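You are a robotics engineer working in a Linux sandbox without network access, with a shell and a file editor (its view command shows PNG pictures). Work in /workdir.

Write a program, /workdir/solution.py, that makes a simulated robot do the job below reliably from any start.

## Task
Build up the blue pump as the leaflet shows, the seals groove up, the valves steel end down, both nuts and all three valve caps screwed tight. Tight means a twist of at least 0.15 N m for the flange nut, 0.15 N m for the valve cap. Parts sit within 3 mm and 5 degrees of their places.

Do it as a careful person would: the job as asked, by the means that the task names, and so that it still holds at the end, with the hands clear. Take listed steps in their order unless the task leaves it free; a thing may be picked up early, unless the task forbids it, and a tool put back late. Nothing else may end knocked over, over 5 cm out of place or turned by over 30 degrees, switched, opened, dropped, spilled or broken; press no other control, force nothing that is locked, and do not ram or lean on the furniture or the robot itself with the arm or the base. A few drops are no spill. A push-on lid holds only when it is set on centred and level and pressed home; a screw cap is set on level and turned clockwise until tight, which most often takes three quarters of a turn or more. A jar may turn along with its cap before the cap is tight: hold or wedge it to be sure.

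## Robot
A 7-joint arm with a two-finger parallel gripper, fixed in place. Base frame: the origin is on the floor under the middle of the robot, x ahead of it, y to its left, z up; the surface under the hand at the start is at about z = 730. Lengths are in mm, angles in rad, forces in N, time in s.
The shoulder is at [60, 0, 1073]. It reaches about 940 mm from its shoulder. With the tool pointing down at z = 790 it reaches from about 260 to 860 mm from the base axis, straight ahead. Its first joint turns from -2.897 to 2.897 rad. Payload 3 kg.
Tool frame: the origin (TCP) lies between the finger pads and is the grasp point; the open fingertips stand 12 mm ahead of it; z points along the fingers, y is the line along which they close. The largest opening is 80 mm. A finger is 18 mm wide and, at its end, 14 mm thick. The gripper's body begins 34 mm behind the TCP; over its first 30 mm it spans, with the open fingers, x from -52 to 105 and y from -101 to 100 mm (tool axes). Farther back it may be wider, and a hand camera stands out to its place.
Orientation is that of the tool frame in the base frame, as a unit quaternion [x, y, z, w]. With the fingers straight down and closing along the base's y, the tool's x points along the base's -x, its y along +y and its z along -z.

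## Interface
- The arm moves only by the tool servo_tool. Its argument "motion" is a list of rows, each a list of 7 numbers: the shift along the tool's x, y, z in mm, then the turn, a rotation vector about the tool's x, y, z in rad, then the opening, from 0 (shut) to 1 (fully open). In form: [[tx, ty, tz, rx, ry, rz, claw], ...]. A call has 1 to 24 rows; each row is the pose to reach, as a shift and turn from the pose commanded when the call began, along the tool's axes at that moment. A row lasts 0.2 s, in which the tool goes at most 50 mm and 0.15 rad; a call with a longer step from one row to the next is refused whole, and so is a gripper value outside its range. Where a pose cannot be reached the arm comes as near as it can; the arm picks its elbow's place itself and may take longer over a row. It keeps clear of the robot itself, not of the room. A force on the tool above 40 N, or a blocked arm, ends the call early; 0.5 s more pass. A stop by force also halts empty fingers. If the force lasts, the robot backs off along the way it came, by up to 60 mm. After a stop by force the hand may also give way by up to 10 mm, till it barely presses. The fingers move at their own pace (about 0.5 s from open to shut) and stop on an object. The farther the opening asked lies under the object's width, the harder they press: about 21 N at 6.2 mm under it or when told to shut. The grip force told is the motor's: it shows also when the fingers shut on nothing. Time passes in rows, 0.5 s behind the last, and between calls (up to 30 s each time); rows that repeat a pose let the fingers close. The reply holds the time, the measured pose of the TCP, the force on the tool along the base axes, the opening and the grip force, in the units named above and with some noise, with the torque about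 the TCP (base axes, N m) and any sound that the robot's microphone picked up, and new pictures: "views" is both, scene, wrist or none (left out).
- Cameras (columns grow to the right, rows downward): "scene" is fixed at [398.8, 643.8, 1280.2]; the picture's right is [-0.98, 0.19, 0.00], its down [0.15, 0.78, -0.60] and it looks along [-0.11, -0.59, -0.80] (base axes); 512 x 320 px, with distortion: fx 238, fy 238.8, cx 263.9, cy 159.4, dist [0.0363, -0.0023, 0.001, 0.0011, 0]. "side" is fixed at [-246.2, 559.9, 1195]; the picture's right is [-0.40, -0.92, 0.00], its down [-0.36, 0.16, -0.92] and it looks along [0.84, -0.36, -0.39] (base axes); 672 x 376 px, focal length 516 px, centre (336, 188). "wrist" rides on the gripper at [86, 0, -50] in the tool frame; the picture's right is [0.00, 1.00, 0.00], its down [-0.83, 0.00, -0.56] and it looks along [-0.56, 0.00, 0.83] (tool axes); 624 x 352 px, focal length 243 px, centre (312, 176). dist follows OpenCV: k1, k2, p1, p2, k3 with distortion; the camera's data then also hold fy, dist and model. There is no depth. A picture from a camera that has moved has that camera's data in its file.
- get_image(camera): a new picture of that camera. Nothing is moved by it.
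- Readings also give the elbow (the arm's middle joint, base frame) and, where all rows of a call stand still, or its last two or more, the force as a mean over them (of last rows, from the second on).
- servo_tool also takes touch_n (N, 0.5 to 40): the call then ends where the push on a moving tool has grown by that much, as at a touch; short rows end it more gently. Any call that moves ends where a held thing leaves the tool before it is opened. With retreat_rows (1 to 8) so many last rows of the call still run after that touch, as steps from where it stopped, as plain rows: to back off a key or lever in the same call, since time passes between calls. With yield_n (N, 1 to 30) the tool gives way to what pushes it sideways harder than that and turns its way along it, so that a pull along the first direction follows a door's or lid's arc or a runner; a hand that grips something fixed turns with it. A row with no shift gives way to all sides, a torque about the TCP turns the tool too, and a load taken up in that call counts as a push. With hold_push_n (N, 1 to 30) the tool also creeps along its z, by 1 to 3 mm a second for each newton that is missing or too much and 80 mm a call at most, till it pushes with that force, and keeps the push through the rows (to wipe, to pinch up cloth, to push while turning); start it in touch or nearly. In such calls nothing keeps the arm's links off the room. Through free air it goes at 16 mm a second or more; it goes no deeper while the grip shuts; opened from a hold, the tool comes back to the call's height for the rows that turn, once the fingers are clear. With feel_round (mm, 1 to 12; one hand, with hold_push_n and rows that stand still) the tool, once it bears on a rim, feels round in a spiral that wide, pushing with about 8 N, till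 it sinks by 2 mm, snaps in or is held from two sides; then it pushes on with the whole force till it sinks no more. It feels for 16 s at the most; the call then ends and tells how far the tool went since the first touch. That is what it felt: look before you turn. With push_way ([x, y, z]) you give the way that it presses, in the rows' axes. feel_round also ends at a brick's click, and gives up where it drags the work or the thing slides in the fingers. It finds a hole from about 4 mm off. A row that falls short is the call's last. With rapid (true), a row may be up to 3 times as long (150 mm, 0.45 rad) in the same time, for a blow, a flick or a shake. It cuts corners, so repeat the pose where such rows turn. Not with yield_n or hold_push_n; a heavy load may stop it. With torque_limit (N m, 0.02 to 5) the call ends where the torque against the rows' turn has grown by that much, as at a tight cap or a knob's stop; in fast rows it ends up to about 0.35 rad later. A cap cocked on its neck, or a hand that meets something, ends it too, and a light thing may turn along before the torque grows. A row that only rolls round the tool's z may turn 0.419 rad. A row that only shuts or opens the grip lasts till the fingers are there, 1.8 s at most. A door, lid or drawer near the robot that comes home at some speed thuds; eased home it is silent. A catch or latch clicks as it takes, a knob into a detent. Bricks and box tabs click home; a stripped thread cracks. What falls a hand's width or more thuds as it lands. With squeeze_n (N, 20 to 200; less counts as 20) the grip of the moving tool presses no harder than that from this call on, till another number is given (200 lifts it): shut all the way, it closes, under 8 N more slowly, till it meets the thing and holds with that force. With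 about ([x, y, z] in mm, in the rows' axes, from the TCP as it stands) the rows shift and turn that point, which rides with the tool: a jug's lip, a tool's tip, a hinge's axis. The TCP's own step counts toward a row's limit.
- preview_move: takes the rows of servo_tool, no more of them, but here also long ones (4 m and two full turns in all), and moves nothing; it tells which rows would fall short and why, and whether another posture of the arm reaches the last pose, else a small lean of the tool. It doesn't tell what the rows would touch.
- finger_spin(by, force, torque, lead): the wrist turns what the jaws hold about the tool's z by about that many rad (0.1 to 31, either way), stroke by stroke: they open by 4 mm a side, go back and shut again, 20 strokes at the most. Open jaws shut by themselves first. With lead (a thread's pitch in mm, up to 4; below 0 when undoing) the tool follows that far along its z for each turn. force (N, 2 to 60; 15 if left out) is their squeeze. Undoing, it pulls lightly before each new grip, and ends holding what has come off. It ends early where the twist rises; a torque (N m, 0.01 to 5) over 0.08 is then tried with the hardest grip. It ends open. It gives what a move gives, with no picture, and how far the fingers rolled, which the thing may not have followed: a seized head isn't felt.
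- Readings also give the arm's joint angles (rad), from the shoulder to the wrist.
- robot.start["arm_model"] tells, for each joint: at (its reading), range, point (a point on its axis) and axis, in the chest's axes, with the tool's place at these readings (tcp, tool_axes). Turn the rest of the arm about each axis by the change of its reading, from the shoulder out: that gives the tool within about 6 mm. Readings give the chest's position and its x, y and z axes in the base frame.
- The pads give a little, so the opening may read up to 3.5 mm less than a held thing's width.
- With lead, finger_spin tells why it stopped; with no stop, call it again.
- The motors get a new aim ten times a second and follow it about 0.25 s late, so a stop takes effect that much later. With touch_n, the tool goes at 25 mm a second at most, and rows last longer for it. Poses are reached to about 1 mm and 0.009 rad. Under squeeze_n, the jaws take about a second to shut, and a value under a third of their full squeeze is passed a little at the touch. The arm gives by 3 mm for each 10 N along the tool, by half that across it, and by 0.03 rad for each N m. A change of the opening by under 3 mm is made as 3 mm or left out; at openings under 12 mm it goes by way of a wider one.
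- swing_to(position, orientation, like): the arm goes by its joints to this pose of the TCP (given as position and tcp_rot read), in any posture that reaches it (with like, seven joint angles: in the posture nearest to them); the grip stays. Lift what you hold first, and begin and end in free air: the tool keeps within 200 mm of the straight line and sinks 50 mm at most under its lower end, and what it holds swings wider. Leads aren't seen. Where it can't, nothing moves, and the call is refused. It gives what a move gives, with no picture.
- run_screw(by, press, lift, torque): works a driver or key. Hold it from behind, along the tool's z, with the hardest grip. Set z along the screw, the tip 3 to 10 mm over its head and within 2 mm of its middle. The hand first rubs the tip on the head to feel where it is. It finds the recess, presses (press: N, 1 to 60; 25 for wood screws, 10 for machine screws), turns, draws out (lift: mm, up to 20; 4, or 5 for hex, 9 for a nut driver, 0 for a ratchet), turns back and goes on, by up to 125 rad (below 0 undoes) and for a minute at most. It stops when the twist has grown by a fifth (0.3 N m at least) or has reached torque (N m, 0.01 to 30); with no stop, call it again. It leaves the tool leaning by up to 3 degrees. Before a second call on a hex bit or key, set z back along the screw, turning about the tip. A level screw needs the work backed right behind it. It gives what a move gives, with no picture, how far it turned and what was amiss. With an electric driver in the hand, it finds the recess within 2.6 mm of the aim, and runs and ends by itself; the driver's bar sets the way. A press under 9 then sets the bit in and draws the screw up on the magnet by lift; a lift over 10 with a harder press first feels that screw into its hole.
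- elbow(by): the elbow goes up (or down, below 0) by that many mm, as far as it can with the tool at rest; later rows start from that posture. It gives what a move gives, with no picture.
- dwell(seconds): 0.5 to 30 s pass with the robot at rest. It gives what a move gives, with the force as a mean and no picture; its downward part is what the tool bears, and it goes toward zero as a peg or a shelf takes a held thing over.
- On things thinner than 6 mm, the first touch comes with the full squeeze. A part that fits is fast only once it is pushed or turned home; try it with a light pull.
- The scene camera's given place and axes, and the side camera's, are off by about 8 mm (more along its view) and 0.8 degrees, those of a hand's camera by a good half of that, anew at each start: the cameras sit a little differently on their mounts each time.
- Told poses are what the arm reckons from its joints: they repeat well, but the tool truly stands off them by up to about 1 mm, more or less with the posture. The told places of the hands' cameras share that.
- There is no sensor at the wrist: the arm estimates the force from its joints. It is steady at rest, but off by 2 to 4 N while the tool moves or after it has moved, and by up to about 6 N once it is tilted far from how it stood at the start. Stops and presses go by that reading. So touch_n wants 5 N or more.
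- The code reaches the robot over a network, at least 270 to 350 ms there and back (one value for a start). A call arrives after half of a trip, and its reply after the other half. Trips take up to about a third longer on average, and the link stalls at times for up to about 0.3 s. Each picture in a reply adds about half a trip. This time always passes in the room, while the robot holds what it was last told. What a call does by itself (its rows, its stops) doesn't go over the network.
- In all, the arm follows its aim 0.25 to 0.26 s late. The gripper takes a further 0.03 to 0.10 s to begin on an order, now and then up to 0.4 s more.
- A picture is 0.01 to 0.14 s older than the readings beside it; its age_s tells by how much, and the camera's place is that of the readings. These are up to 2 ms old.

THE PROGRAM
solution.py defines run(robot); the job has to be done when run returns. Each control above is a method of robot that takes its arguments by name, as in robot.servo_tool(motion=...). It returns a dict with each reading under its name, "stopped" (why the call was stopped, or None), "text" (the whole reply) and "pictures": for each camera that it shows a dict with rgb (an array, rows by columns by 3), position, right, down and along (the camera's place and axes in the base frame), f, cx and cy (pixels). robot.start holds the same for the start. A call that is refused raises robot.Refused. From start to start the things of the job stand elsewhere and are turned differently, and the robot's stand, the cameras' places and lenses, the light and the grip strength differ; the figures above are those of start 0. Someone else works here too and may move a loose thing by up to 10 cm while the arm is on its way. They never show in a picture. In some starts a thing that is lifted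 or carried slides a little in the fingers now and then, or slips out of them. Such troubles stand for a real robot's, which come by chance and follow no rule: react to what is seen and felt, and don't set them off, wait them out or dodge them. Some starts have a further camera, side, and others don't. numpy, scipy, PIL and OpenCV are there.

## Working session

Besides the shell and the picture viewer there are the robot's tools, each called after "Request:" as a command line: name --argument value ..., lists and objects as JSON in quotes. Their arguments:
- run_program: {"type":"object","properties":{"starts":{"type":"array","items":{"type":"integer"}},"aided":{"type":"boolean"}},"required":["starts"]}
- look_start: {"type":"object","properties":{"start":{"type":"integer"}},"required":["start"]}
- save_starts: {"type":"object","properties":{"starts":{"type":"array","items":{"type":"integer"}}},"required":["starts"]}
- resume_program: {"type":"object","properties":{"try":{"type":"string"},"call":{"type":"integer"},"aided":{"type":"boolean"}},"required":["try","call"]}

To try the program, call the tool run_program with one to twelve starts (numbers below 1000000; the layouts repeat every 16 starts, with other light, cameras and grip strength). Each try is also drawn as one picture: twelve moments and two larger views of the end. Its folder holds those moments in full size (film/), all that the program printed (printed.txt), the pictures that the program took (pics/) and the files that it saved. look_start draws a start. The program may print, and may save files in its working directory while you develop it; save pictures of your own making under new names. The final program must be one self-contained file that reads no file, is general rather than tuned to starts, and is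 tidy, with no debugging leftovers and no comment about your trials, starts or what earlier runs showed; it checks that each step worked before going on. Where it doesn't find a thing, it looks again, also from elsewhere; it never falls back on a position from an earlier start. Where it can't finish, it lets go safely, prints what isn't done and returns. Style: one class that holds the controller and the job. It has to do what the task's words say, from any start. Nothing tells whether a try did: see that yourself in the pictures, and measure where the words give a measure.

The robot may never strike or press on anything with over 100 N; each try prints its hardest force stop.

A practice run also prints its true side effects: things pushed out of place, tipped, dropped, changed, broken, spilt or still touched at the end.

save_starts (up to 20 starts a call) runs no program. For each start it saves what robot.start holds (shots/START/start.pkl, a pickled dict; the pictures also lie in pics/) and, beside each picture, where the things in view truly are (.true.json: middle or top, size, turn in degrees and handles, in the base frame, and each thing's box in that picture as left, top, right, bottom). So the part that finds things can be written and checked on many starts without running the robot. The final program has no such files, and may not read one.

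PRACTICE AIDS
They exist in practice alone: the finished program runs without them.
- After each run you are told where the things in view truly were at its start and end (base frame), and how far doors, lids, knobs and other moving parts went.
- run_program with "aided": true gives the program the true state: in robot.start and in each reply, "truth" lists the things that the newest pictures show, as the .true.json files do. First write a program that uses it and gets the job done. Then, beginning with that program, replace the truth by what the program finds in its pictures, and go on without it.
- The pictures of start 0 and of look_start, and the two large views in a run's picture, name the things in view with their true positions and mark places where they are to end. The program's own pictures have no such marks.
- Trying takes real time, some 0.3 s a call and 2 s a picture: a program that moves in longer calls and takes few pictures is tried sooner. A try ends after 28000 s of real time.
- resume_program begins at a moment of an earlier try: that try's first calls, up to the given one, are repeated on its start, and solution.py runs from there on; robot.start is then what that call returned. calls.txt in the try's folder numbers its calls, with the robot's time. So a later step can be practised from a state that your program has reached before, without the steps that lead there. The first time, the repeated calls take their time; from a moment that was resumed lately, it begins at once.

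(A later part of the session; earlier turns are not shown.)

```bash
cd /workdir && cat src/c_cam.py src/d_see.py
```

```text
    # -------------------------------------------------------------- cameras

    def snap(self):
        """A picture from the hand camera, taken at rest."""
        picture = self.robot.get_image(camera='wrist')['pictures']['wrist']
        left, _, right = np.linalg.svd(np.stack([picture[k] for k in ('right', 'down', 'along')], 1))
        view = SimpleNamespace(
            rgb=np.asarray(picture['rgb']), eye=np.array(picture['position'], float), axes=left @ right,
            f=picture['f'], centre=np.array([picture['cx'], picture['cy']]) - 0.5)
        view.clear = self.finger_mask(view)
        return view

    def camera(self, view, mount=None):
        """The camera's true place and its 3 x 4 projection matrix."""
        mount = self.mount if mount is None else mount
        eye = view.eye + view.axes @ mount[:3]
        f = view.f * (1 + mount[6])
        lens = np.array([[f, 0, view.centre[0]], [0, f, view.centre[1]], [0, 0, 1]])
        matrix = lens @ (view.axes @ turn(mount[3:6])).T
        return eye, np.hstack([matrix, -matrix @ eye[:, None]])

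    def project(self, view, points, mount=None):
        matrix = self.camera(view, mount)[1]
        image = points @ matrix[:, :3].T + matrix[:, 3]
        return image[..., :2] / np.maximum(image[..., 2:], 1.0)

    def finger_mask(self, view):
        """1 where the fingers do not cover the picture."""
        mask = np.ones(view.rgb.shape[:2], np.uint8)
        slack = 1.5 if self.mount.any() else 8.0
        for side in (-1, 1):
            corners = [(x, side * (self.width / 2 + y), z)
                       for x in (-10 - slack, 10 + slack)
                       for y, z in ((-slack, 12 + slack), (15 + slack, 12 + slack), (28 + slack, -18),
                                    (-slack, -40), (30 + slack, -40))]
            pixels = self.project(view, self.position + np.array(corners) @ self.axes.T)
            cv2.fillConvexPoly(mask, cv2.convexHull(np.round(pixels).astype(np.int32)), 0)
        return mask

    def grid(self, centre, half_across, half_along, cell, back=None):
        """A level grid round `centre`: rows run toward the bench's back, columns to its left."""
        back = heading(self.back if back is None else back)
        left = np.cross(UP, back)
        rows, columns = round(half_across / cell), round(half_along / cell)
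        return SimpleNamespace(origin=at_height(centre, 0) - cell * (rows * back + columns * left), cell=cell,
                               down=cell * back, right=cell * left, shape=(2 * rows + 1, 2 * columns + 1))

    @staticmethod
    def place_of(grid, row, column):
        return grid.origin + row * grid.down + column * grid.right

    @staticmethod
    def cell_of(grid, points):
        offset = (points - grid.origin) / grid.cell ** 2
        return offset @ grid.down, offset @ grid.right

    def homography(self, view, grid, z):
        plane = np.vstack([np.stack([grid.right, grid.down, grid.origin + z * UP], 1), [0, 0, 1]])
        return self.camera(view)[1] @ plane

    def flatten(self, view, image, grid, z):
        """Lays an image of this view onto the grid at height z."""
        return cv2.warpPerspective(image, self.homography(view, grid, z), grid.shape[::-1],
                                   flags=cv2.INTER_LINEAR | cv2.WARP_INVERSE_MAP)

    @staticmethod
    def nearest_edges(view, pixels, normals, reach):
        """How far along its normal each pixel has to go to lie on an edge, and whether there is one."""
        if not hasattr(view, 'smooth'):
            view.smooth = cv2.GaussianBlur(view.rgb.astype(np.float32), (0, 0), 0.6)
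        steps = np.arange(-reach - 1, reach + 1.01, 0.25)
        profile = 0
        for aside in (-1, 0, 1):
            spots = (pixels + aside * normals[:, ::-1] * [1, -1])[:, None] + normals[:, None] * steps[:, None]
            spots = spots.astype(np.float32)
            profile = profile + cv2.remap(view.smooth, spots[..., 0], spots[..., 1], cv2.INTER_CUBIC) / 3
        slope = np.linalg.norm(profile[:, 4:] - profile[:, :-4], axis=2)
        before, here, after, steps = slope[:, :-2], slope[:, 1:-1], slope[:, 2:], steps[3:-3]
        merit = np.where((here >= after) & (here > before), np.sqrt(here) * np.exp(-2 * (steps / reach) ** 2), 0)
        best = np.arange(len(pixels)), merit.argmax(1)
        fine = (before[best] - after[best]) / (2 * (before[best] - 2 * here[best] + after[best]) - 1e-9)
        found = (merit[best] > 0) & (here[best] > 1.5 + 0.04 * profile.mean((1, 2)))
        return steps[best[1]] + 0.25 * np.clip(fine, -1, 1), found

    def fit(self, views, edges, pose, slack, reaches, mount_slack=None):
        """Moves a model till its edges lie on those in the views.

        `edges(eye)` gives the model's edges in its own frame. `pose` is x, y, z, tip about x and y, and yaw;
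        `slack` tells how far each may be off (0 holds it). With `mount_slack` the camera is calibrated too.
        Returns the pose and the share of the edge points in sight that were matched.
        """
        start = np.concatenate([pose, self.mount])
        slack = np.concatenate([slack, np.zeros(7) if mount_slack is None else mount_slack])
        free = np.flatnonzero(slack)
        values, share = start.copy(), 0.0

        def axes_of(v):
            return turn([v[3], v[4], 0]) @ turn(v[5] * UP)

        def pixels_of(v, view, points):
            return self.project(view, v[:3] + points @ axes_of(v).T, v[6:])

        for reach in reaches:
            matches, in_sight = [], 0
            for view in views:
                model = edges((self.camera(view, values[6:])[0] - values[:3]) @ axes_of(values))
                pixels = pixels_of(values, view, model[:, :3])
                inside = np.all((pixels > 4) & (pixels < np.array(view.clear.shape[::-1]) - 5), 1)
                inside[inside] = view.clear[tuple(np.round(pixels[inside]).astype(int).T[::-1])] > 0
                if not inside.any():
                    continue
                model, pixels = model[inside], pixels[inside]
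                tangents = pixels_of(values, view, model[:, :3] + 0.1 * model[:, 3:]) - pixels
                normals = tangents[:, ::-1] * [1, -1] / np.linalg.norm(tangents, axis=1, keepdims=True)
                offsets, found = self.nearest_edges(view, pixels, normals, reach)
                matches.append((view, model[found, :3], (pixels + normals * offsets[:, None])[found], normals[found]))
                in_sight += len(model)

            def misfit(v):
                return np.concatenate([((pixels_of(v, view, points) - goal) * normal).sum(1)
                                       for view, points, goal, normal in matches])

            if sum(len(match[1]) for match in matches) < 8:
                return start[:6], 0.0
            error = misfit(values)
            slopes = np.stack([(misfit(values + 1e-3 * slack[k] * np.eye(13)[k]) - error) / 1e-3 for k in free], 1)
            drift = (values - start)[free] / slack[free]
            change = np.zeros(len(free))
            for _ in range(12):
                weight = 1 / (1 + ((error + slopes @ change) / (0.2 * reach)) ** 2) ** 2
                change = np.linalg.solve(slopes.T @ (slopes * weight[:, None]) + np.eye(len(free)),
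                                         -slopes.T @ (weight * error) - drift)
            values[free] += change * slack[free]
            share = np.sum(abs(error + slopes @ change) < 0.8) / in_sight
        self.mount = values[6:]
        return values[:6], share

    # ----------------------------------------------------------------- pump

    def pump_guesses(self):
        """Places in the scene camera's picture with something blue amid green, the likeliest first."""
        picture = self.robot.get_image(camera='scene')['pictures']['scene']
        cell = 4.0
        x, y = np.meshgrid(np.arange(-100, 950, cell), np.arange(-850, 850, cell), indexing='ij')
        points = np.stack([x, y, np.full_like(x, BENCH + 25)], -1).reshape(-1, 3) - picture['position']
        points = points @ np.stack([picture[k] for k in ('right', 'down', 'along')], 1)
        points[:, 2] = np.maximum(points[:, 2], 0.4 * np.linalg.norm(points[:, :2], axis=1))
        lens = np.array([[picture['f'], 0, picture['cx']], [0, picture.get('fy', picture['f']), picture['cy']],
                         [0, 0, 1]], float)
        pixels = cv2.projectPoints(points, LEVEL, LEVEL, lens, np.array(picture.get('dist', [0.0] * 5), float))[0]
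        flat = cv2.remap(np.asarray(picture['rgb']), pixels.reshape(*x.shape, 2).astype(np.float32), None,
                         cv2.INTER_LINEAR)
        red, green, blue = cv2.split(np.log(cv2.GaussianBlur(flat.astype(np.float32), (0, 0), 0.7) + 6))
        bluish = ramp(blue - red, 0.15, 0.45) * ramp(blue - green, 0.03, 0.18)
        greenish = ((green - red > 0.05) & (green - blue > 0.05)).astype(np.float32)
        merit = cv2.GaussianBlur(bluish, (0, 0), 45 / cell) * cv2.GaussianBlur(greenish, (0, 0), 70 / cell) ** 2
        merit[abs(np.hypot(x - SHOULDER[0], y) - 540) > 220] = 0
        guesses = []
        for _ in range(5):
            best = np.unravel_index(merit.argmax(), merit.shape)
            guesses.append(np.array([x[best], y[best], BENCH]))
            merit[np.hypot(x - x[best], y - y[best]) < 170] = -1
        return guesses

    def spot_pump(self, view, near):
        """The pose of the best match for a pale plate between two blue flanks."""
        grid = self.grid(near, 260, 260, 2.5, back=0.0)
        flat = self.flatten(view, view.rgb, grid, PLATE - 4).astype(np.float32)
        red, green, blue = cv2.split(np.log(cv2.GaussianBlur(flat, (0, 0), 0.7) + 6))
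        light, bluish = (red + green + blue) / 3, ramp(blue - red, 0, 0.4)
        greenish = ramp(green - (red + blue) / 2, 0, 0.2)
        x, y = np.meshgrid(*[np.arange(-130, 131, grid.cell)] * 2, indexing='ij')
        best = (-np.inf,)
        for yaw in np.radians(np.arange(-90, 90, 3)):
            across, along = abs(x * math.cos(yaw) + y * math.sin(yaw)), abs(y * math.cos(yaw) - x * math.sin(yaw))
            top, sides, ends = [(zone / zone.sum()).astype(np.float32) for zone in (
                (across < 23) & (along < 106), (abs(across - 31) < 5) & (along < 75),
                (across < 23) & (abs(along - 117) < 8))]
            merit = (cv2.filter2D(np.minimum(light, 5.0), -1, top - 0.7 * sides - 0.3 * ends)
                     + cv2.filter2D(bluish, -1, 1.5 * sides - top) - cv2.filter2D(greenish, -1, top + 0.5 * sides))
            cell = np.unravel_index(merit.argmax(), merit.shape)
            if merit[cell] > best[0]:
                best = merit[cell], np.array([*self.place_of(grid, *cell)[:2], BENCH, 0, 0, yaw])
        return best[1]

    def on_bench(self, across, along, z):
        """A point given from the pump's middle: toward the bench's back, and to its left."""
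        return at_height(self.pump + across * heading(self.back) + along * heading(self.back + math.pi / 2), z)

    def set_pump(self, pose):
        self.pump = pose[:3]
        self.back = wrap(pose[5] if heading(pose[5]) @ self.pump > 0 else pose[5] + math.pi)

    def look_from(self, position, yaw, pitch=0.0):
        twist = np.clip(self.unwrap(yaw, position) - bearing(position), -1.8, 2.85)
        self.go(position, bearing(position) + twist, pitched(pitch))
        return self.snap()

    def calibrate(self, views, pose):
        """Fits the pump's pose and the camera's mount, taking the views in one by one. Starts over from
        other guesses of the mount till the edges match."""
        chance = np.random.default_rng(0)
        best = 0.0, pose, self.mount
        for attempt in range(15):
            self.mount = 0.6 * min(attempt, 1) * MOUNT_SLACK * chance.normal(size=7)
            fitted = pose
            for count in range(1, len(views) + 1):
                fitted, share = self.fit(views[:count], pump_edges, fitted, [15, 15, 0, 0, 0, 0.05], (9, 6, 4, 3),
                                         MOUNT_SLACK)
            if share > best[0]:
                best = share, fitted, self.mount
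            if attempt >= 2 and best[0] > 0.7:
                break
        share, pose, self.mount = best
        DBG('calib', attempt, pose, share, self.mount)
        if share < 0.55:
            raise RuntimeError('the hand camera could not be calibrated on the pump')
        return pose

    def find_pump(self):
        """Finds the pump and, on its edges, calibrates the hand camera."""
        self.opening = 0.0
        for guess in self.pump_guesses():
            yaw = bearing(guess)
            self.mount = np.zeros(7)
            view = self.look_from(at_height(guess - 70 * heading(yaw), 1050), yaw, 0.3)
            pose, _ = self.fit([view], pump_edges, self.spot_pump(view, guess), [20, 20, 20, 0, 0, 0.1], (5, 3))
            pose, share = self.fit([view], pump_edges, pose, [9, 9, 9, 0.02, 0.02, 0.05], (3, 2))
            DBG('guess', guess, pose, share)
            if share > 0.5:
                break
        else:
            raise RuntimeError('the pump was not found')
        pose[2:5] = BENCH, 0, 0
        self.set_pump(pose)
        views = [view]
        for turned, across, z, pitch in ((0, -40, 960, 0.4), (-0.9, 0, 930, 0.1), (0.9, 0, 930, 0.1),
                                         (1.57, 0, 940, 0.4), (2.4, 0, 930, 0.1), (3.14, 10, 940, 0.3)):
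            views.append(self.look_from(self.on_bench(across, 0, z), self.back + turned, pitch))
        pose = self.calibrate(views, pose)
        self.set_pump(pose)
        self.opening = 70.0
        for turned, along, z in ((3.14, 0, 885), (1.57, 50, 885), (1.57, 50, 848), (1.57, 0, 885), (0, 0, 885),
                                 (-1.57, 0, 885), (-1.57, -50, 848), (-1.57, -50, 885)):
            views.append(self.look_from(self.on_bench(0, along, z), self.back + turned))
        pose, share = self.fit(views[1:], pump_edges, pose, [5, 5, 0, 0, 0, 0.02], (4, 3, 2, 2, 2), MOUNT_SLACK)
        self.set_pump(pose)
        DBG('calib', pose, share, self.mount)
        return views

    # ---------------------------------------------------------------- bench

    @staticmethod
    def tones(view):
        """Lightness, greenness and warmth of each pixel."""
        red, green, blue = cv2.split(np.log(cv2.GaussianBlur(view.rgb.astype(np.float32), (0, 0), 0.7) + 6))
        return cv2.merge([(red + green + blue) / 3, green - (red + blue) / 2, red - blue])

    def learn_mat(self, views):
        """Takes the mat's colour from round the pump."""
        grid = self.grid(self.pump, 150, 220, 4.0)
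        tones = np.concatenate([self.flatten(view, self.tones(view), grid, BENCH)
                                [self.flatten(view, view.clear, grid, BENCH) > 0] for view in views])
        self.mat = np.median(tones[tones[:, 1] > 0.06], 0)

    def contrast(self, view):
        """Gives the view `tone`, the colour against that of the mat near by, and `solid`: 1 where it is no mat."""
< truncated lines 268-306 >
...     lines = cv2.morphologyEx(lines, cv2.MORPH_OPEN, np.ones((130, 1)))
        self.tape = cv2.dilate(lines, np.ones((81, 3))).astype(np.float32)

    def uncover(self, view):
        """Gives the view `open`: 1 where it can tell whether something lies on the bench."""
        self.contrast(view)
        view.open = view.clear.astype(np.float32)
        self.cover(view, self.built_solids(), self.pump, self.back)

    def hide_tape(self, view):
        tape = cv2.warpPerspective(self.tape, self.homography(view, self.bench, BENCH), view.open.shape[::-1])
        view.open[(tape > 0.1) & (view.tone[..., 2] > 0.05) & (view.tone[..., 0] > -0.1)] = 0

    def placements(self, image, pattern):
        """Poses on the bench at which a pattern matches this map, the best first."""
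        x, y = np.meshgrid(*[np.arange(-120, 121, self.bench.cell)] * 2, indexing='ij')
        guesses = []
        for turned in np.radians(np.arange(-90, 90, 4)):
            across, along = x * math.cos(turned) + y * math.sin(turned), y * math.cos(turned) - x * math.sin(turned)
            merit = cv2.filter2D(image, -1, np.float32(pattern(across, along)))
            cell = np.unravel_index(merit.argmax(), merit.shape)
            guesses.append((merit[cell], [*self.place_of(self.bench, *cell)[:2], BENCH, 0, 0, self.back + turned]))
        DBG('head merits', [round(float(g[0]), 2) for g in sorted(guesses, reverse=True)[:8]])
        return [np.array(pose) for _, pose in sorted(guesses, reverse=True)[:8]]

    def find_head(self, views):
        """The head, if these views show it standing, upside down or lying on the bench."""
        pale, _ = self.merged(views, lambda view: np.clip(view.tone[..., 0], -0.5, 0.6) * view.solid
                              - ramp(view.tone[..., 2], 0.25, 0.5), self.bench, BENCH + HEAD_HEIGHT)
        light, _ = self.merged(views, lambda view: np.clip(view.tone[..., 0], -0.5, 1.5),
                               self.bench, BENCH + HEAD_HEIGHT)
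        fits = [(*self.fit(views, edges, guess, [5, 5, 0, 0, 0, 0.06], (4, 3, 2)), kind)
                for kind, edges, guesses in ((HEAD, head_edges, self.placements(pale, upright_pattern)),
                                             (FLIPPED_HEAD, flipped_edges, self.placements(light, flipped_pattern)[:2]))
                for guess in guesses]
        pose, share, kind = max(fits, key=lambda fit: fit[1])
        DBG('head', pose, [round(float(fit[1]), 2) for fit in fits])
        if share > 0.48:
            return SimpleNamespace(kind=kind, place=pose[:3], yaw=pose[5])
        solid, _ = self.merged(views, lambda view: 2 * view.solid - 1, self.bench, BENCH + 28)
        fits = [self.fit(views, lying_edges, guess + [*shift * heading(guess[5]), 0, 0, flip], [5, 5, 0, 0, 0, 0.06],
                         (6, 4, 3, 2))
                for guess in self.placements(solid, lying_pattern) for flip in (0, math.pi)
                for shift in (-6, -3, 0, 3, 6)]
        pose, share = max(fits, key=lambda fit: fit[1])
        DBG('head lying', pose, sorted(round(float(fit[1]), 2) for fit in fits)[::-1][:8])
        return SimpleNamespace(kind=LYING_HEAD, place=pose[:3], yaw=pose[5]) if share > 0.45 else None

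    def blobs(self, views, grid):
        """Places where all views agree that something small stands on the mat."""
        solid, count = self.merged(views, lambda view: view.solid, grid, BENCH + 3)
        known = np.float32(count > 0.5)
        solid = ramp(solid, 0.55, 0.9) * known
        reach = np.hypot(*np.meshgrid(*[np.arange(-12, 13) * grid.cell] * 2))
        merit = 0
        for radius in (7.5, 10, 13, 16):
            inner, outer = [cv2.filter2D(solid, -1, np.float32(zone / zone.sum()))
                            / np.maximum(cv2.filter2D(known, -1, np.float32(zone / zone.sum())), 0.4)
                            for zone in (reach < radius, abs(reach - radius - 4.5) < 2.5)]
            merit = np.maximum(merit, inner - 1.2 * outer)
        peaks = (merit > 0.45) & (merit == cv2.dilate(merit, disc(16 / grid.cell)))
        return [self.place_of(grid, *cell) + BENCH * UP for cell in np.argwhere(peaks)]

    def outline_match(self, views, place, kind):
        """How many square mm of blob an upright part of this kind explains, and where it stands best."""
        grid, play = self.grid(place, 64, 64, 1.0), 6
        rings = np.vstack([arc(place + z * UP, radius + 0.8, 20)[:, :3] for radius, z in kind.rings])
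        gain = 0
        for view in views:
            eye = self.camera(view)[0]
            shadow = eye + (rings - eye) * ((eye[2] - BENCH) / (eye[2] - rings[:, 2:]))
            corners = np.stack(self.cell_of(grid, shadow)[::-1], 1) - play
            outline = np.zeros(np.array(grid.shape) - 2 * play, np.uint8)
            cv2.fillConvexPoly(outline, cv2.convexHull(np.int32(corners * 16)), 255, cv2.LINE_8, 4)
            signed = self.flatten(view, (2 * view.solid - 1) * view.open, grid, BENCH)
            gain = gain + cv2.matchTemplate(signed, np.float32(outline) / 255, cv2.TM_CCORR) / len(views)
        row, column = np.unravel_index(gain.argmax(), gain.shape)
        return gain[row, column], place + (row - play) * grid.down + (column - play) * grid.right

    def sample(self, view, image, points):
        pixels = self.project(view, points).astype(np.float32)
        return cv2.remap(image, pixels[None], None, cv2.INTER_LINEAR)[0]

    def top_tone(self, views, place, kind, radius):
        ring = arc(place + kind.height * UP, radius, 16)[:, :3]
        return np.median([self.sample(view, view.tone, ring).mean(0) for view in views], 0)

    def witnesses(self, views, place):
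        """The views that show this place best."""
        ring = np.vstack([arc(place + z * UP, 10, 8)[:, :3] for z in (0, 16)])
        rated = [(np.mean(self.sample(view, view.open, ring)), math.dist(view.eye, place), view) for view in views]
        rated = [(seen - distance / 1000, view) for seen, distance, view in rated
                 if seen > 0.45 and math.dist(view.eye[:2], place[:2]) < 1.5 * (view.eye[2] - BENCH)]
        return [view for _, view in sorted(rated, key=lambda pair: -pair[0])[:8]]

    def edge_strength(self, view, points, tangents):
        """From 0 to 1: how sharply the picture changes across these bits of edge."""
        if not hasattr(view, 'slopes'):
            logs = np.log(cv2.GaussianBlur(view.rgb.astype(np.float32), (0, 0), 0.7) + 8)
            view.slopes = [cv2.Sobel(logs, -1, dx, 1 - dx, scale=0.125) for dx in (1, 0)]
        pixels = self.project(view, points)
        way = self.project(view, points + 0.1 * tangents) - pixels
        way /= np.linalg.norm(way, axis=-1, keepdims=True) + 1e-9
        gx, gy, clear = [cv2.remap(image, pixels.astype(np.float32), None, cv2.INTER_LINEAR)
                         for image in (*view.slopes, view.clear)]
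        across = np.linalg.norm(gx * way[..., 1:] - gy * way[..., :1], axis=-1)
        along = np.linalg.norm(gx * way[..., :1] + gy * way[..., 1:], axis=-1)
        slope = np.maximum(across - along, 0)
        return clear * slope / (slope + 0.08), clear

    def pin(self, views, kind, place, play, model=part_edges, yaws=None):
        """The exact place of a small part that is within `play` of `place`, its yaw, and how well its edges match."""
        steps = np.arange(-play, play + 0.1, 0.5 if play < 6 else 1.0)
        shifts = np.array([(x, y, 0) for x in steps for y in steps])
        ways = 36 if 0 < kind.tilt < math.pi else 6 if kind.flats else 1
        best = -1,
        for yaw in yaws or np.arange(ways) * math.pi / 18:
            axes, total, count = turn(yaw * UP), 0, 1e-6
            for view in views:
                edges = model(kind, (view.eye - place) @ axes)
                strength, clear = self.edge_strength(view, place + shifts[:, None] + edges[:, :3] @ axes.T,
                                                     edges[:, 3:] @ axes.T)
                total, count = total + strength.sum(1), count + np.maximum(clear.sum(1), len(edges) / 2)
            merit = total / count
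            if merit.max() > best[0]:
                best = merit.max(), [*(place + shifts[merit.argmax()]), 0, 0, yaw]
        pose, share = self.fit(views, lambda eye: model(kind, eye), best[1], [1, 1, 0, 0, 0, 0.1 * (ways > 1)],
                               (1.5, 1.5))
        return pose[:3], pose[5], best[0], share

    def marked(self, views, kind, place, yaw):
        """Above 0 where the colours bear out that a part's ends are where this pose has them, below 0 where not."""
        if kind.name not in MARKS:
            return 0.0
        channel, least, *rings = MARKS[kind.name]
        axes, tones = turn(yaw * UP), []
        for radius, z in rings:
            seen = [(view, fallen_edges(kind, (view.eye - place) @ axes, arc((0, 0, z), radius, 32))[:, :3])
                    for view in views]
            tones.append([tone[channel] for view, points in seen if len(points)
                          for tone in self.sample(view, view.tone, place + points @ axes.T)])
        return np.clip(np.mean(tones[0]) - np.mean(tones[1]) - least, -0.2, 0.2) if all(tones) else 0.0

    def recognise(self, views, place):
        """The part that these close views show at this place, in whatever way it lies. None if it is no part."""
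        best = SimpleNamespace(kind=None, score=0.39)
        for kind in (*SMALL, *FALLEN):
            fits = [self.pin(views, kind, place, 10, fallen_edges)]
            if 0 < kind.tilt < math.pi:
                fits.append(self.pin(views, kind, fits[0][0], 2, fallen_edges, [fits[0][1] + math.pi]))
            for spot, yaw, strength, _ in fits:
                ring = arc(spot + kind.middle * UP, 0.7 * kind.upright.radius, 16)[:, :3]
                brass = np.median([self.sample(view, view.tone, ring)[:, 2] for view in views]) > 0.55
                score = strength + 0.3 * self.marked(views, kind, spot, yaw)
                if score > best.score and (brass == (kind.upright is CAP) or kind.upright is RETAINER):
                    best = SimpleNamespace(kind=kind, place=spot, yaw=yaw, score=score)
        return best if best.kind else None

    def identify(self, views, place):
        """What stands at this place, going by its outline, its edges and its colours."""
        thing = SimpleNamespace(kind=UNKNOWN, place=place, yaw=0.0, score=1.42)
        views = self.witnesses(views, place)
        matches = [(*self.outline_match(views, place, kind), kind)
                   for kind in (DOWEL, RETAINER, SEAL, NUT, VALVE, CAP, JET)] if views else []
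        most = max([gain for gain, _, _ in matches] + [100])
        for gain, spot, kind in matches:
            if gain < 0.75 * most:
                continue
            spot, yaw, _, share = self.pin(views[:4], kind, spot, 3) if kind is not JET else (spot, 0, 0, 0.55)
            rim = self.top_tone(views, spot, kind, (kind.rings[-1][0] + kind.bore) / 2)
            looks = np.array([rim[0], rim[2], self.top_tone(views, spot, kind, 2)[0]])
            score = gain / most + share - 2 * abs(looks - np.clip(looks, *kind.looks.T)).sum()
            if score > thing.score:
                thing = SimpleNamespace(kind=kind, place=spot, yaw=yaw, score=score)
        return thing

    @staticmethod
    def side_shadows(big, across, along):
        """The wedges beside the leaflet that it hides from the camera but does not fill."""
        front = across[(big * (across[:, None] > 100)).argmax(0)]
        middle = abs(along) < 100
        slope, offset = np.polyfit(along[middle], front[middle], 1)
        behind = across[:, None] - slope * along - offset
        off_the_edge = along[abs(front - slope * along - offset) > 5]
        ends = off_the_edge[off_the_edge < 0].max(initial=-999), off_the_edge[off_the_edge > 0].min(initial=999)
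        if not 300 < ends[1] - ends[0] < 600:
            return np.zeros(big.shape, bool)
        aside = np.maximum(ends[0] - along - slope * behind, along + slope * behind - ends[1])
        return (aside > 2) & (aside < np.minimum(behind + 8, 70)) & (across[:, None] < 290)

    def map_bench(self, views):
        """Maps the big things round the work: a wall, leaflets that lean back, and low things at the side."""
        solid, count = self.merged(views, lambda view: view.solid, self.bench, BENCH + 3)
        across, along = [(np.arange(size) - size // 2) * self.bench.cell for size in self.bench.shape]
        taken = np.uint8(np.where(count > 0.5, solid > 0.8, across[:, None] > 150))
        big = taken * cv2.dilate(cv2.morphologyEx(taken, cv2.MORPH_OPEN, disc(10)), disc(4))
        heights, upright = np.float32(100 * big), big * ~self.side_shadows(big, across, along)
        rising = 0
        for row in np.flatnonzero(across > 100):
            heights[row] = rising = upright[row] * (rising + 1.9 * self.bench.cell)
        seen = (count > 0.5) & (abs(along) < 300)
        off_the_bench = (across < 0) & ((taken * seen).sum(1) > 0.8 * np.maximum(seen.sum(1), 50))
        edge = across[off_the_bench].max(initial=-999)
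        heights[across < edge + 14] = 0
        heights[:, big[abs(across + 50) < 150].mean(0) > 0.95] = 1000
        self.fixed, self.bare = heights, (1 - big) * (across[:, None] > edge)

    def missing(self, kind):
        return sum(step.kind is kind for step, _ in self.to_do)

    def lacking(self, kind):
        """How many parts of this kind are still to be fitted but not known to lie on the bench."""
        return self.missing(kind) - sum(thing.kind.name == kind.name for thing in self.things)

    def read_bench(self, views):
        """Lists the loose things that these views show and maps the rest. At first the parts stand as they were
        laid out; what turns up later may have fallen, and counts as unknown till it is seen from near by."""
        for view in views:
            self.uncover(view)
        first = self.tape is None
        if first:
            self.learn_tape(views)
        head = None if self.head_on else self.find_head(views)
        for view in views:
            self.hide_tape(view)
            if head:
                self.cover(view, solids_of(head.kind), head.place, head.yaw)
        self.map_bench(views)
        known = [thing for thing in self.things if thing.kind.grip_width and not thing.kind.big]
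        self.things = known + [head] * bool(head)
        places = [place for place in self.blobs(views, self.bench)
                  if all(math.dist(place, thing.place) > 14 for thing in known)]
        for thing in sorted((self.identify(views, place) for place in places), key=lambda thing: -thing.score):
            if thing.kind is not JET and not (first and self.lacking(thing.kind) > 0):
                thing.kind = UNKNOWN
            if first and not thing.kind.grip_width:
                self.passed_over.append(thing.place)
            self.things.append(thing)
        DBG(THINGS(self))
```

```bash
cd /workdir && cat src/dev.py; cat t51.py; cat x/pre.py; cat ed.py; ls x; tail -40 runs/060_start139/out.txt
```

```text
# ---- development logging ----
import pickle as _pk, time as _tm
np.set_printoptions(precision=2,suppress=True,linewidth=200)
_out=[]
_NM={'dowel':'hollow dowel','retainer':'seal retainer','seal':'cup seal','nut':'flange nut','valve':'cage valve','cap':'valve cap','head':'alloy pump head'}
def DBG(*x):
    s=' '.join(str(np.round(v,2)) if isinstance(v,(float,np.floating)) else str(v) for v in x)
    if s: _out.append(s)
def _true(kind,near):
    T=_L.truth or []
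    T=[t for t in (T['things'] if isinstance(T,dict) else T) if t['name']==_NM.get(kind.name)]
    return min(T,key=lambda t:np.linalg.norm(np.array(t['centre'])-near),default=None)
def TR(kind,near):
    t=_true(kind,near)
    return t and f"true {t['centre']} yaw {t['yaw']} tilt {t['tilt']} z {t['foot_top_z']}"
def INHAND(job,tag,site=None):
    if not _L.aided: return f'  inhand {tag} w {job.width} f {job.squeeze}'
    v=job.snap(); t=_true(job.held.kind,job.position); s=''
    if t: s=f"tool {(np.array(t['centre'])-job.position)@job.axes} tilt {t['tilt']} yaw {t['yaw']}"
    if site is not None:
        if job.head_on: pose,share=job.fit([v],head_edges,[*job.pump[:2],PLATE,0,0,job.back],[3,3,0,0,0,.01],(4,3,2,2))
        else: pose,share=job.fit([v],pump_edges,[*job.pump,0,0,job.back],[3,3,0,0,0,.01],(4,3,2,2))
        s+=f" refit {(pose[:3]-job.pump)[:2]} {np.degrees(pose[5]-job.back):.2f} {share:.2f}"
    return f'  inhand {tag} #{len(_L.calls)-1} w {job.width} f {job.squeeze} {s}'
def THINGS(job):
    s='things '+' '.join(f'{t.kind.name[:3]}({t.place[0]:.0f},{t.place[1]:.0f})'+(f'{t.score:.1f}' if getattr(t,'score',2)<1.6 else '') for t in job.things)
    return s
def FITTED(job,kind,along):
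    if not _L.aided: return ''
    job.snap(); site=job.on_bench(0,along,820)
    return f'FITTED {kind.name} {along} site {site[:2]} {TR(kind,site)} t {_L.calls[-2][2].get("time_s")}'
class _Log:
    def __init__(s,robot):
        s._r=robot; s.start=robot.start; s.Refused=robot.Refused; s.calls=[('start',{},robot.start)]
        s.truth=robot.start.get('truth'); s.aided=s.truth is not None; s.odd=set()
    def __getattr__(s,name):
        f=getattr(s._r,name)
        def g(**kw):
            try: r=f(**kw)
            except s.Refused as e:
                s.calls.append((name,kw,{'refused':str(e)})); DBG('REFUSED',name,e); raise
            s.calls.append((name,kw,s._strip(r)))
            if name=='get_image':
                s.truth=r.get('truth'); T=s.truth or []
                for t in (T['things'] if isinstance(T,dict) else T):
                    k=(t['name'],*t['centre'],t['tilt'])
                    if t['tilt']>12 and k not in s.odd: s.odd.add(k); DBG('  !! tilted',len(s.calls)-1,k)
            st=r.get('stopped') or ''
            if 'limit' in st or 'left the' in st or 'block' in st: DBG('  !!',len(s.calls)-1,r['position'],r['gripper_width'],st[:70])
            if 'out of reach' in r.get('text',''): DBG('  !! reach',len(s.calls)-1,r['position'],r['joint angles'])
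            for l in r.get('text','').split('\n'):
                if l.startswith('sound') or 'heard' in l: DBG('  !! sound',len(s.calls)-1,l[:100])
            return r
        return g
    def _strip(s,r):
        r=dict(r)
        if r.get('pictures'): r['pictures']={c:{k:v for k,v in p.items() if k!='rgb'} for c,p in r['pictures'].items()}
        return r
    def save(s):
        s.calls[0]=('start',{},s._strip(s.start))
        _pk.dump(s.calls,open('log.pkl','wb')); open('out.txt','w').write('\n'.join(_out)+'\n')
_run=run
def run(robot):
    global _L
    _L=_Log(robot); _out.clear(); t=_tm.time()
    try: _run(_L)
    finally: DBG('wall',_tm.time()-t,'cpu',_tm.process_time()); _L.save()
from rs import *
import math
S,job,f=load('runs/060_start139',400)
head=[t for t in job.things if t.kind.big][0]
print(head.place,head.yaw-job.back,(head.place-job.pump)@S.heading(job.back))
job.things=[t for t in job.things if t.kind.grip_width]
for kind in (S.HEAD,S.FLIPPED_HEAD):
  head.kind=kind
  for along in (0,-40,70):
    for ang in (0,0.1,-0.2,0.4):
        row=''
        for gap in (0,6,12,20,30,45):
            across=-(52+max(20+50*abs(math.sin(ang)),12.5+92*abs(math.sin(ang)))+gap)
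            head.place=job.on_bench(across,along,730); head.yaw=job.back+ang
            g=job.plan_grip(head); away=head.yaw+math.pi
            p=job.plan_draw(head,away)
            row+=f" {across:.0f}:"+('G%d'%g.worth if g else '--')+('/D%d'%p.worth if p else '/--')
        print(along,ang,row)

def SHOW(job,name,tag='',near=None):
    job.snap(); T=_L.truth or []
    T=[t for t in (T['things'] if isinstance(T,dict) else T) if name in t['name']]
    t=min(T,key=lambda t:np.linalg.norm(np.array(t['centre'])-job.position),default=None)
    DBG('  ',tag,len(_L.calls)-1,job.position,'w',job.width,job.squeeze,t and (t['centre'],t['tilt'],t['foot_top_z']))
    return t
def BEGIN(job):
    views = job.find_pump()[1:7]
    job.learn_mat(views)
    job.bench = job.grid(job.pump, 350, 440, 2.0)
    job.fixed = np.zeros(job.bench.shape, np.float32)
    job.survey(views)
def _run(robot):
    job=PumpBuilder(robot); BEGIN(job); DEV(job)
def sub(f,a,b):
    s=open('/workdir/src/'+f).read(); assert s.count(a)==1,(f,a,s.count(a)); open('/workdir/src/'+f,'w').write(s.replace(a,b))
def between(f,a,b,new):
    s=open('/workdir/src/'+f).read(); i=s.index(a); j=s.index(b,i) if b else len(s); open('/workdir/src/'+f,'w').write(s[:i]+new+s[j:])
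a.py
post.py
pre.py
rec.py
seal.py
seal2.py
seal3.py
seal4.py
skew.py
str.py
str2.py
topple.py
turn.py
head merits [0.52, 0.49, 0.41, 0.41, 0.4, 0.4, 0.4, 0.4]
head merits [0.29, 0.26, 0.26, 0.2, 0.19, 0.18, 0.17, 0.16]
head [399.7  321.36 730.     0.     0.     0.99] [0.89, 0.89, 0.26, 0.26, 0.26, 0.23, 0.24, 0.22, 0.34, 0.33]
things cap(629,77) cap(562,148) val(481,205) val(517,182) cap(774,298) nut(736,246) nut(645,423) val(704,368) hea(400,321) str(201,555)1.5 str(254,608)1.5 unk(491,266)1.4 unk(467,765)1.4 unk(859,396)1.4
   travel [ 0.02 -0.45 -0.9 ]  [ 0.07  0.1   0.66  2.37 -0.11  0.69  0.03]
head merits [0.51, 0.47, 0.4, 0.4, 0.4, 0.4, 0.4, 0.39]
head merits [0.28, 0.24, 0.15, 0.14, 0.14, 0.13, 0.13, 0.13]
head [399.77 321.22 730.     0.     0.     0.99] [0.88, 0.88, 0.24, 0.25, 0.25, 0.26, 0.25, 0.2, 0.34, 0.33]
things cap(629,77) cap(562,148) val(481,205) val(517,182) cap(774,298) nut(736,246) nut(645,423) val(704,368) hea(400,321) str(202,556)1.5 str(254,608)1.5 unk(490,264)1.4 unk(835,406)1.4 unk(863,391)1.4 unk(473,802)1.4
   travel [ 1.22 -2.35  0.6 ]  [ 0.04  0.1   0.68  2.38 -0.09  0.69  0.  ]
head merits [0.51, 0.46, 0.38, 0.38, 0.37, 0.37, 0.37, 0.37]
head merits [0.29, 0.23, 0.16, 0.14, 0.14, 0.14, 0.14, 0.13]
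head [399.74 321.26 730.     0.     0.     0.99] [0.87, 0.87, 0.23, 0.27, 0.24, 0.24, 0.24, 0.26, 0.39, 0.36]
things cap(629,77) cap(562,148) val(481,205) val(517,182) cap(774,298) nut(736,246) nut(645,423) val(704,368) hea(400,321) str(202,556)1.5 str(254,608)1.5 unk(491,266)1.4 unk(492,267)1.4 unk(566,307)1.4 unk(454,851)1.4
   travel [ 0.02 -0.65  0.  ]  [ 0.03  0.1   0.7   2.38 -0.11  0.69  0.02]
head merits [0.52, 0.49, 0.41, 0.41, 0.41, 0.41, 0.39, 0.39]
head merits [0.29, 0.26, 0.26, 0.21, 0.19, 0.19, 0.18, 0.16]
head [399.77 321.34 730.     0.     0.     0.99] [0.89, 0.89, 0.28, 0.23, 0.24, 0.25, 0.22, 0.22, 0.41, 0.0]
things cap(629,77) cap(562,148) val(481,205) val(517,182) cap(774,298) nut(736,246) nut(645,423) val(704,368) hea(400,321) str(254,608)1.5 str(202,556)1.5 unk(495,267)1.4
   travel [ 0.22  1.05 -0.9 ]  [ 0.    0.11  0.73  2.37 -0.13  0.69  0.04]
head merits [0.51, 0.48, 0.4, 0.4, 0.4, 0.4, 0.4, 0.39]
head merits [0.28, 0.24, 0.15, 0.14, 0.14, 0.13, 0.13, 0.13]
head [399.78 321.24 730.     0.     0.     0.99] [0.88, 0.88, 0.27, 0.24, 0.24, 0.27, 0.24, 0.2, 0.37, 0.32]
things cap(629,77) cap(562,148) val(481,205) val(517,182) cap(774,298) nut(736,246) nut(645,423) val(704,368) hea(400,321) str(202,556)1.5 str(254,608)1.5 unk(490,264)1.4 unk(833,404)1.4 unk(473,802)1.4
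   travel [-0.38  0.75 -0.6 ]  [-0.02  0.11  0.74  2.37 -0.12  0.69  0.04]
head merits [0.51, 0.46, 0.38, 0.38, 0.37, 0.37, 0.37, 0.37]
head merits [0.29, 0.23, 0.16, 0.15, 0.14, 0.14, 0.14, 0.13]
head [399.81 321.28 730.     0.     0.     0.99] [0.87, 0.87, 0.23, 0.27, 0.25, 0.24, 0.24, 0.26, 0.41, 0.33]
things cap(629,77) cap(562,148) val(481,205) val(517,182) cap(774,298) nut(736,246) nut(645,423) val(704,368) hea(400,321) str(201,555)1.5 str(254,608)1.5 unk(491,266)1.4 unk(566,307)1.4 unk(460,857)1.4
   travel [ 0.32  0.55 -0.8 ]  [-0.05  0.12  0.78  2.37 -0.14  0.69  0.05]
head merits [0.51, 0.49, 0.42, 0.41, 0.41, 0.41, 0.41, 0.41]
head merits [0.28, 0.27, 0.26, 0.19, 0.19, 0.19, 0.18, 0.15]
head [399.71 321.23 730.     0.     0.     0.99] [0.88, 0.88, 0.26, 0.25, 0.27, 0.27, 0.22, 0.24, 0.41, 0.0]
things cap(629,77) cap(562,148) val(481,205) val(517,182) cap(774,298) nut(736,246) nut(645,423) val(704,368) hea(400,321) str(254,608)1.5 str(202,556)1.5 unk(491,266)1.4 unk(566,307)1.4 unk(857,394)1.4
   travel [-0.58 -0.55 -1.1 ]  [-0.09  0.12  0.82  2.38 -0.14  0.69  0.05]
head merits [0.51, 0.47, 0.41, 0.41, 0.4, 0.4, 0.4, 0.39]
head merits [0.28, 0.24, 0.15, 0.14, 0.14, 0.13, 0.13, 0.12]
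head [399.87 321.26 730.     0.     0.     0.99] [0.88, 0.88, 0.26, 0.26, 0.28, 0.27, 0.26, 0.21, 0.4, 0.33]
things cap(629,77) cap(562,148) val(481,205) val(517,182) cap(774,298) nut(736,246) nut(645,423) val(704,368) hea(400,321) str(202,556)1.5 str(254,608)1.5 unk(491,266)1.4 unk(864,393)1.4
wall 923.53 cpu 31.8
```

```bash
cd /workdir && cat rs.py; time python3 t51.py; ls runs/060_start139 runs/060_start139/film; grep -n -v "^head\|^things\|travel" runs/060_start139/out.txt | tail -20
```

```text
"""Replays a run's own solution.py on its logged replies up to a call; gives the job's state there."""
from rp import *
class Stop(BaseException): pass
class Play:
    Refused=type('Refused',(Exception,),{})
    def __init__(s,run,upto):
        s.f=Fake(run); s.start=s.f.start; s.i=0; s.upto=upto; s.files={x[5]:x[1] for x in s.f.shots}
    def __getattr__(s,name):
        def g(**kw):
            if s.i>=s.upto: raise Stop
            s.i+=1; n,k,r=s.f.calls[s.i]; assert n==name,(s.i,n,name)
            if r.get('pictures'):
                r=dict(r); r['pictures']={c:dict(p,rgb=np.array(Image.open(s.files[s.i]).convert('RGB'))) for c,p in r['pictures'].items()}
            return r
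        return g
def state(run,upto):
    """plain-data state after call `upto`"""
    cache=f'/workdir/v/st_{os.path.basename(run)}_{upto}.pkl'
    if os.path.exists(cache): return pickle.load(open(cache,'rb'))
    m=types.ModuleType('old'); exec(compile(open(run+'/solution.py').read(),run+'/solution.py','exec'),m.__dict__)
    m._L=m._Log(Play(run,upto)); job=m.PumpBuilder(m._L)
    if hasattr(m,'SETUP'): m.SETUP(job)
    try: (m.DEV(job) if hasattr(m,'DEV') else job.build())
    except Stop: pass
    d={k:v for k,v in vars(job).items() if k not in('robot','to_do')}
    d['done']=17-len(job.to_do) if hasattr(job,'to_do') else 0
    d['things']=[dict(vars(t),kind=t.kind.name) for t in job.things]
    d['held']=job.held and dict(vars(job.held),kind=job.held.kind.name)
    pickle.dump(d,open(cache,'wb')); return d
def restore(S,job,d):
    K={k.name:k for k in list(vars(S).values())[::-1] if isinstance(k,types.SimpleNamespace) and hasattr(k,'rings')}
    for k,v in d.items():
        if k not in('things','held','done'): setattr(job,k,v)
    job.things=[types.SimpleNamespace(**dict(t,kind=K[t['kind']])) for t in d['things']]
    job.held=d['held'] and types.SimpleNamespace(**dict(d['held'],kind=K[d['held']['kind']]))
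    job.to_do=job.to_do[d['done']:]
ALL=['a_head.py','b_arm.py','c_cam.py','d_see.py','e_plan.py','f_job.py']
def load(run,upto,quiet=True):
    S=load_src(ALL)
    if quiet: S.DBG=lambda *a:None
    f=Fake(run); S._L=f; job=S.PumpBuilder(f); restore(S,job,state(run,upto)); return S,job,f
def views(job,f,a,b):
    W=[x for x in f.shots if x[0]=='wrist']; return [view(job,f,k) for k,x in enumerate(W) if a<=x[5]<=b]
[399.657 321.349 730.   ] 0.20697069686750025 -85.15475817621137
0 0  -72:--/-- -78:--/-- -84:--/-- -92:G6/-- -102:G8/-- -117:G6/--
0 0.1  -77:--/-- -83:--/D0 -89:--/D6 -97:G6/-- -107:G8/-- -122:G10/--
0 -0.2  -83:--/D0 -89:--/D0 -95:G6/-- -103:G8/-- -113:G10/-- -128:G11/--
0 0.4  -100:G8/-- -106:G6/-- -112:G10/-- -120:G11/-- -130:G12/-- -145:G12/--
-40 0  -72:--/D0 -78:--/D0 -84:--/D0 -92:G6/-- -102:G8/-- -117:G8/--
-40 0.1  -77:--/-- -83:--/D0 -89:--/D0 -97:G6/-- -107:G8/-- -122:G8/--
-40 -0.2  -83:--/D0 -89:--/D6 -95:G6/-- -103:G8/-- -113:G8/-- -128:G11/--
-40 0.4  -100:G10/-- -106:G6/-- -112:G8/-- -120:G11/-- -130:G12/-- -145:G12/--
70 0  -72:--/D0 -78:--/D0 -84:--/D0 -92:--/D0 -102:G6/-- -117:G8/--
70 0.1  -77:--/D0 -83:--/D0 -89:--/D0 -97:--/D0 -107:G8/-- -122:G10/--
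70 -0.2  -83:--/D0 -89:--/D0 -95:G6/-- -103:G8/-- -113:G10/-- -128:G11/--
70 0.4  -100:G6/-- -106:G6/-- -112:G10/-- -120:G10/-- -130:G12/-- -145:G12/--
0 0  -72:--/-- -78:--/-- -84:--/-- -92:G8/-- -102:G11/-- -117:G6/--
0 0.1  -77:--/-- -83:--/-- -89:G6/-- -97:G8/-- -107:G11/-- -122:G10/--
0 -0.2  -83:--/-- -89:G0/-- -95:G8/-- -103:G10/-- -113:G12/-- -128:G11/--
0 0.4  -100:G6/-- -106:G6/-- -112:G8/-- -120:G11/-- -130:G12/-- -145:G12/--
-40 0  -72:--/-- -78:--/-- -84:--/-- -92:G8/-- -102:G11/-- -117:G8/--
-40 0.1  -77:--/-- -83:--/-- -89:G6/-- -97:G8/-- -107:G11/-- -122:G8/--
-40 -0.2  -83:--/-- -89:G0/-- -95:G8/-- -103:G11/-- -113:G8/-- -128:G11/--
-40 0.4  -100:G11/-- -106:G6/-- -112:G8/-- -120:G11/-- -130:G12/-- -145:G12/--
70 0  -72:--/-- -78:--/-- -84:--/-- -92:--/-- -102:G6/-- -117:G8/--
70 0.1  -77:--/-- -83:--/-- -89:--/-- -97:--/-- -107:G10/-- -122:G10/--
70 -0.2  -83:--/-- -89:G0/-- -95:G10/-- -103:G11/-- -113:G10/-- -128:G11/--
70 0.4  -100:G6/-- -106:G6/-- -112:G10/-- -120:G10/-- -130:G12/-- -145:G12/--
runs/060_start139:
calls.txt
film
film.png
log.pkl
out.txt
pics
printed.txt
solution.py

runs/060_start139/film:
00_0s.png
01_30s.png
02_79s.png
03_123s.png
04_174s.png
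05_247s.png
06_376s.png
07_520s.png
08_644s.png
09_768s.png
10_949s.png
11_1064s.png
122:  inhand hover w 26.0 f 1.2
123:   lower -0.5 False [1.0, -0.3, 0.3]
124:   lower -0.1 False [1.9, 0.4, -0.1]
125:   lower 3.2 False [0.3, -0.5, 8.6]
126:   lower 4.1 True [1.3, 1.9, 2.3]
127:  press -0.4
128:pick 338 head [334.94 267.43] yaw 2.77 [0 0 0] 12
130:  refind head [-0.37 -0.01] str 1 share 0.82 None est [334.56 267.42]
131:  down [-0.66 -0.12 -0.2 ] 
132:  shut [-0.56 -0.42  0.  ] 47.2 38.8 
133:  inhand shut w 47.2 f 38.8
134:   carry 352 2 [837 862 887 912 912 923 923]
135:  !! 353 [437.2, 347.6, 918.6] 0.0 stopped in row 5: the held thing left the tool; the commanded pose is 
136:  !! sound 353 heard: thud
138:  inhand hover w 0.0 f 30.5
139:   lower 0.0 False [1.0, 0.1, 0.6]
140:   lower 0.0 False [0.5, -0.5, 1.0]
141:  press None
142:FAILED head 0.0 364
198:wall 923.53 cpu 31.8
real	0m9.100s
user	0m8.350s
sys	0m0.940s
```

```bash
cd /workdir && sed -n 1,60p src/d_see.py
```

```text
    # ---------------------------------------------------------------- bench

    @staticmethod
    def tones(view):
        """Lightness, greenness and warmth of each pixel."""
        red, green, blue = cv2.split(np.log(cv2.GaussianBlur(view.rgb.astype(np.float32), (0, 0), 0.7) + 6))
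        return cv2.merge([(red + green + blue) / 3, green - (red + blue) / 2, red - blue])

    def learn_mat(self, views):
        """Takes the mat's colour from round the pump."""
        grid = self.grid(self.pump, 150, 220, 4.0)
        tones = np.concatenate([self.flatten(view, self.tones(view), grid, BENCH)
                                [self.flatten(view, view.clear, grid, BENCH) > 0] for view in views])
        self.mat = np.median(tones[tones[:, 1] > 0.06], 0)

    def contrast(self, view):
        """Gives the view `tone`, the colour against that of the mat near by, and `solid`: 1 where it is no mat."""
        if hasattr(view, 'solid'):
            return
        tones = self.tones(view)
        greenish = (abs(tones[..., 1] - self.mat[1] - 0.02) < 0.08) & (abs(tones[..., 2] - self.mat[2]) < 0.16)
        weight = greenish = cv2.erode(greenish.astype(np.float32), disc(1)) * view.clear
        mat = tones.copy()
        mat[..., 1:] = self.mat[1:]
        for sigma in (16, 9):
            mat = (blur(tones * weight[..., None], sigma) + 0.02 * mat) / (blur(weight, sigma)[..., None] + 0.02)
            unlike = np.linalg.norm((tones - mat) / np.float32([0.33, 0.065, 0.15]), axis=2)
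            weight = greenish * cv2.erode((unlike < 1).astype(np.float32), disc(1))
        view.tone, view.solid = tones - mat, ramp(unlike, 0.8, 1.5).astype(np.float32)

    def built_solids(self):
        """The pump as far as it is built."""
        on_top = head_solids(PLATE - BENCH) + [box(14, 105, HEAD_TOP - BENCH, STUD_TOP - BENCH)]
        return pump_solids() + (on_top if self.head_on else [])

    def cover(self, view, solids, place, yaw):
        """Takes what these bodies hide out of the view's `open` area."""
        for solid in solids:
            pixels = self.project(view, at_height(place, BENCH) + solid @ turn(yaw * UP).T)
            hull = cv2.convexHull(np.round(np.clip(pixels, -9000, 9000)).astype(np.int32))
            cv2.fillConvexPoly(view.open, hull, 0)
            cv2.polylines(view.open, [hull], True, 0, 4)

    def merged(self, views, image, grid, z):
        """The mean of `image(view)` over the views that see a cell, and the count of these views."""
        total, count = 0, 0
        for view in views:
            seen = self.flatten(view, view.open, grid, z)
            total, count = total + seen * self.flatten(view, image(view), grid, z), count + seen
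        return total / np.maximum(count, 0.5), count

    def learn_tape(self, views):
        """Finds the yellow lines on the mat."""
        yellow, _ = self.merged(views, lambda view: np.float32(view.tone[..., 2] > 0.4), self.bench, BENCH)
        lines = cv2.morphologyEx(np.uint8(yellow > 0.6), cv2.MORPH_CLOSE, np.ones((25, 1)))
        lines = cv2.morphologyEx(lines, cv2.MORPH_OPEN, np.ones((130, 1)))
        self.tape = cv2.dilate(lines, np.ones((81, 3))).astype(np.float32)

    def uncover(self, view):
        """Gives the view `open`: 1 where it can tell whether something lies on the bench."""
```

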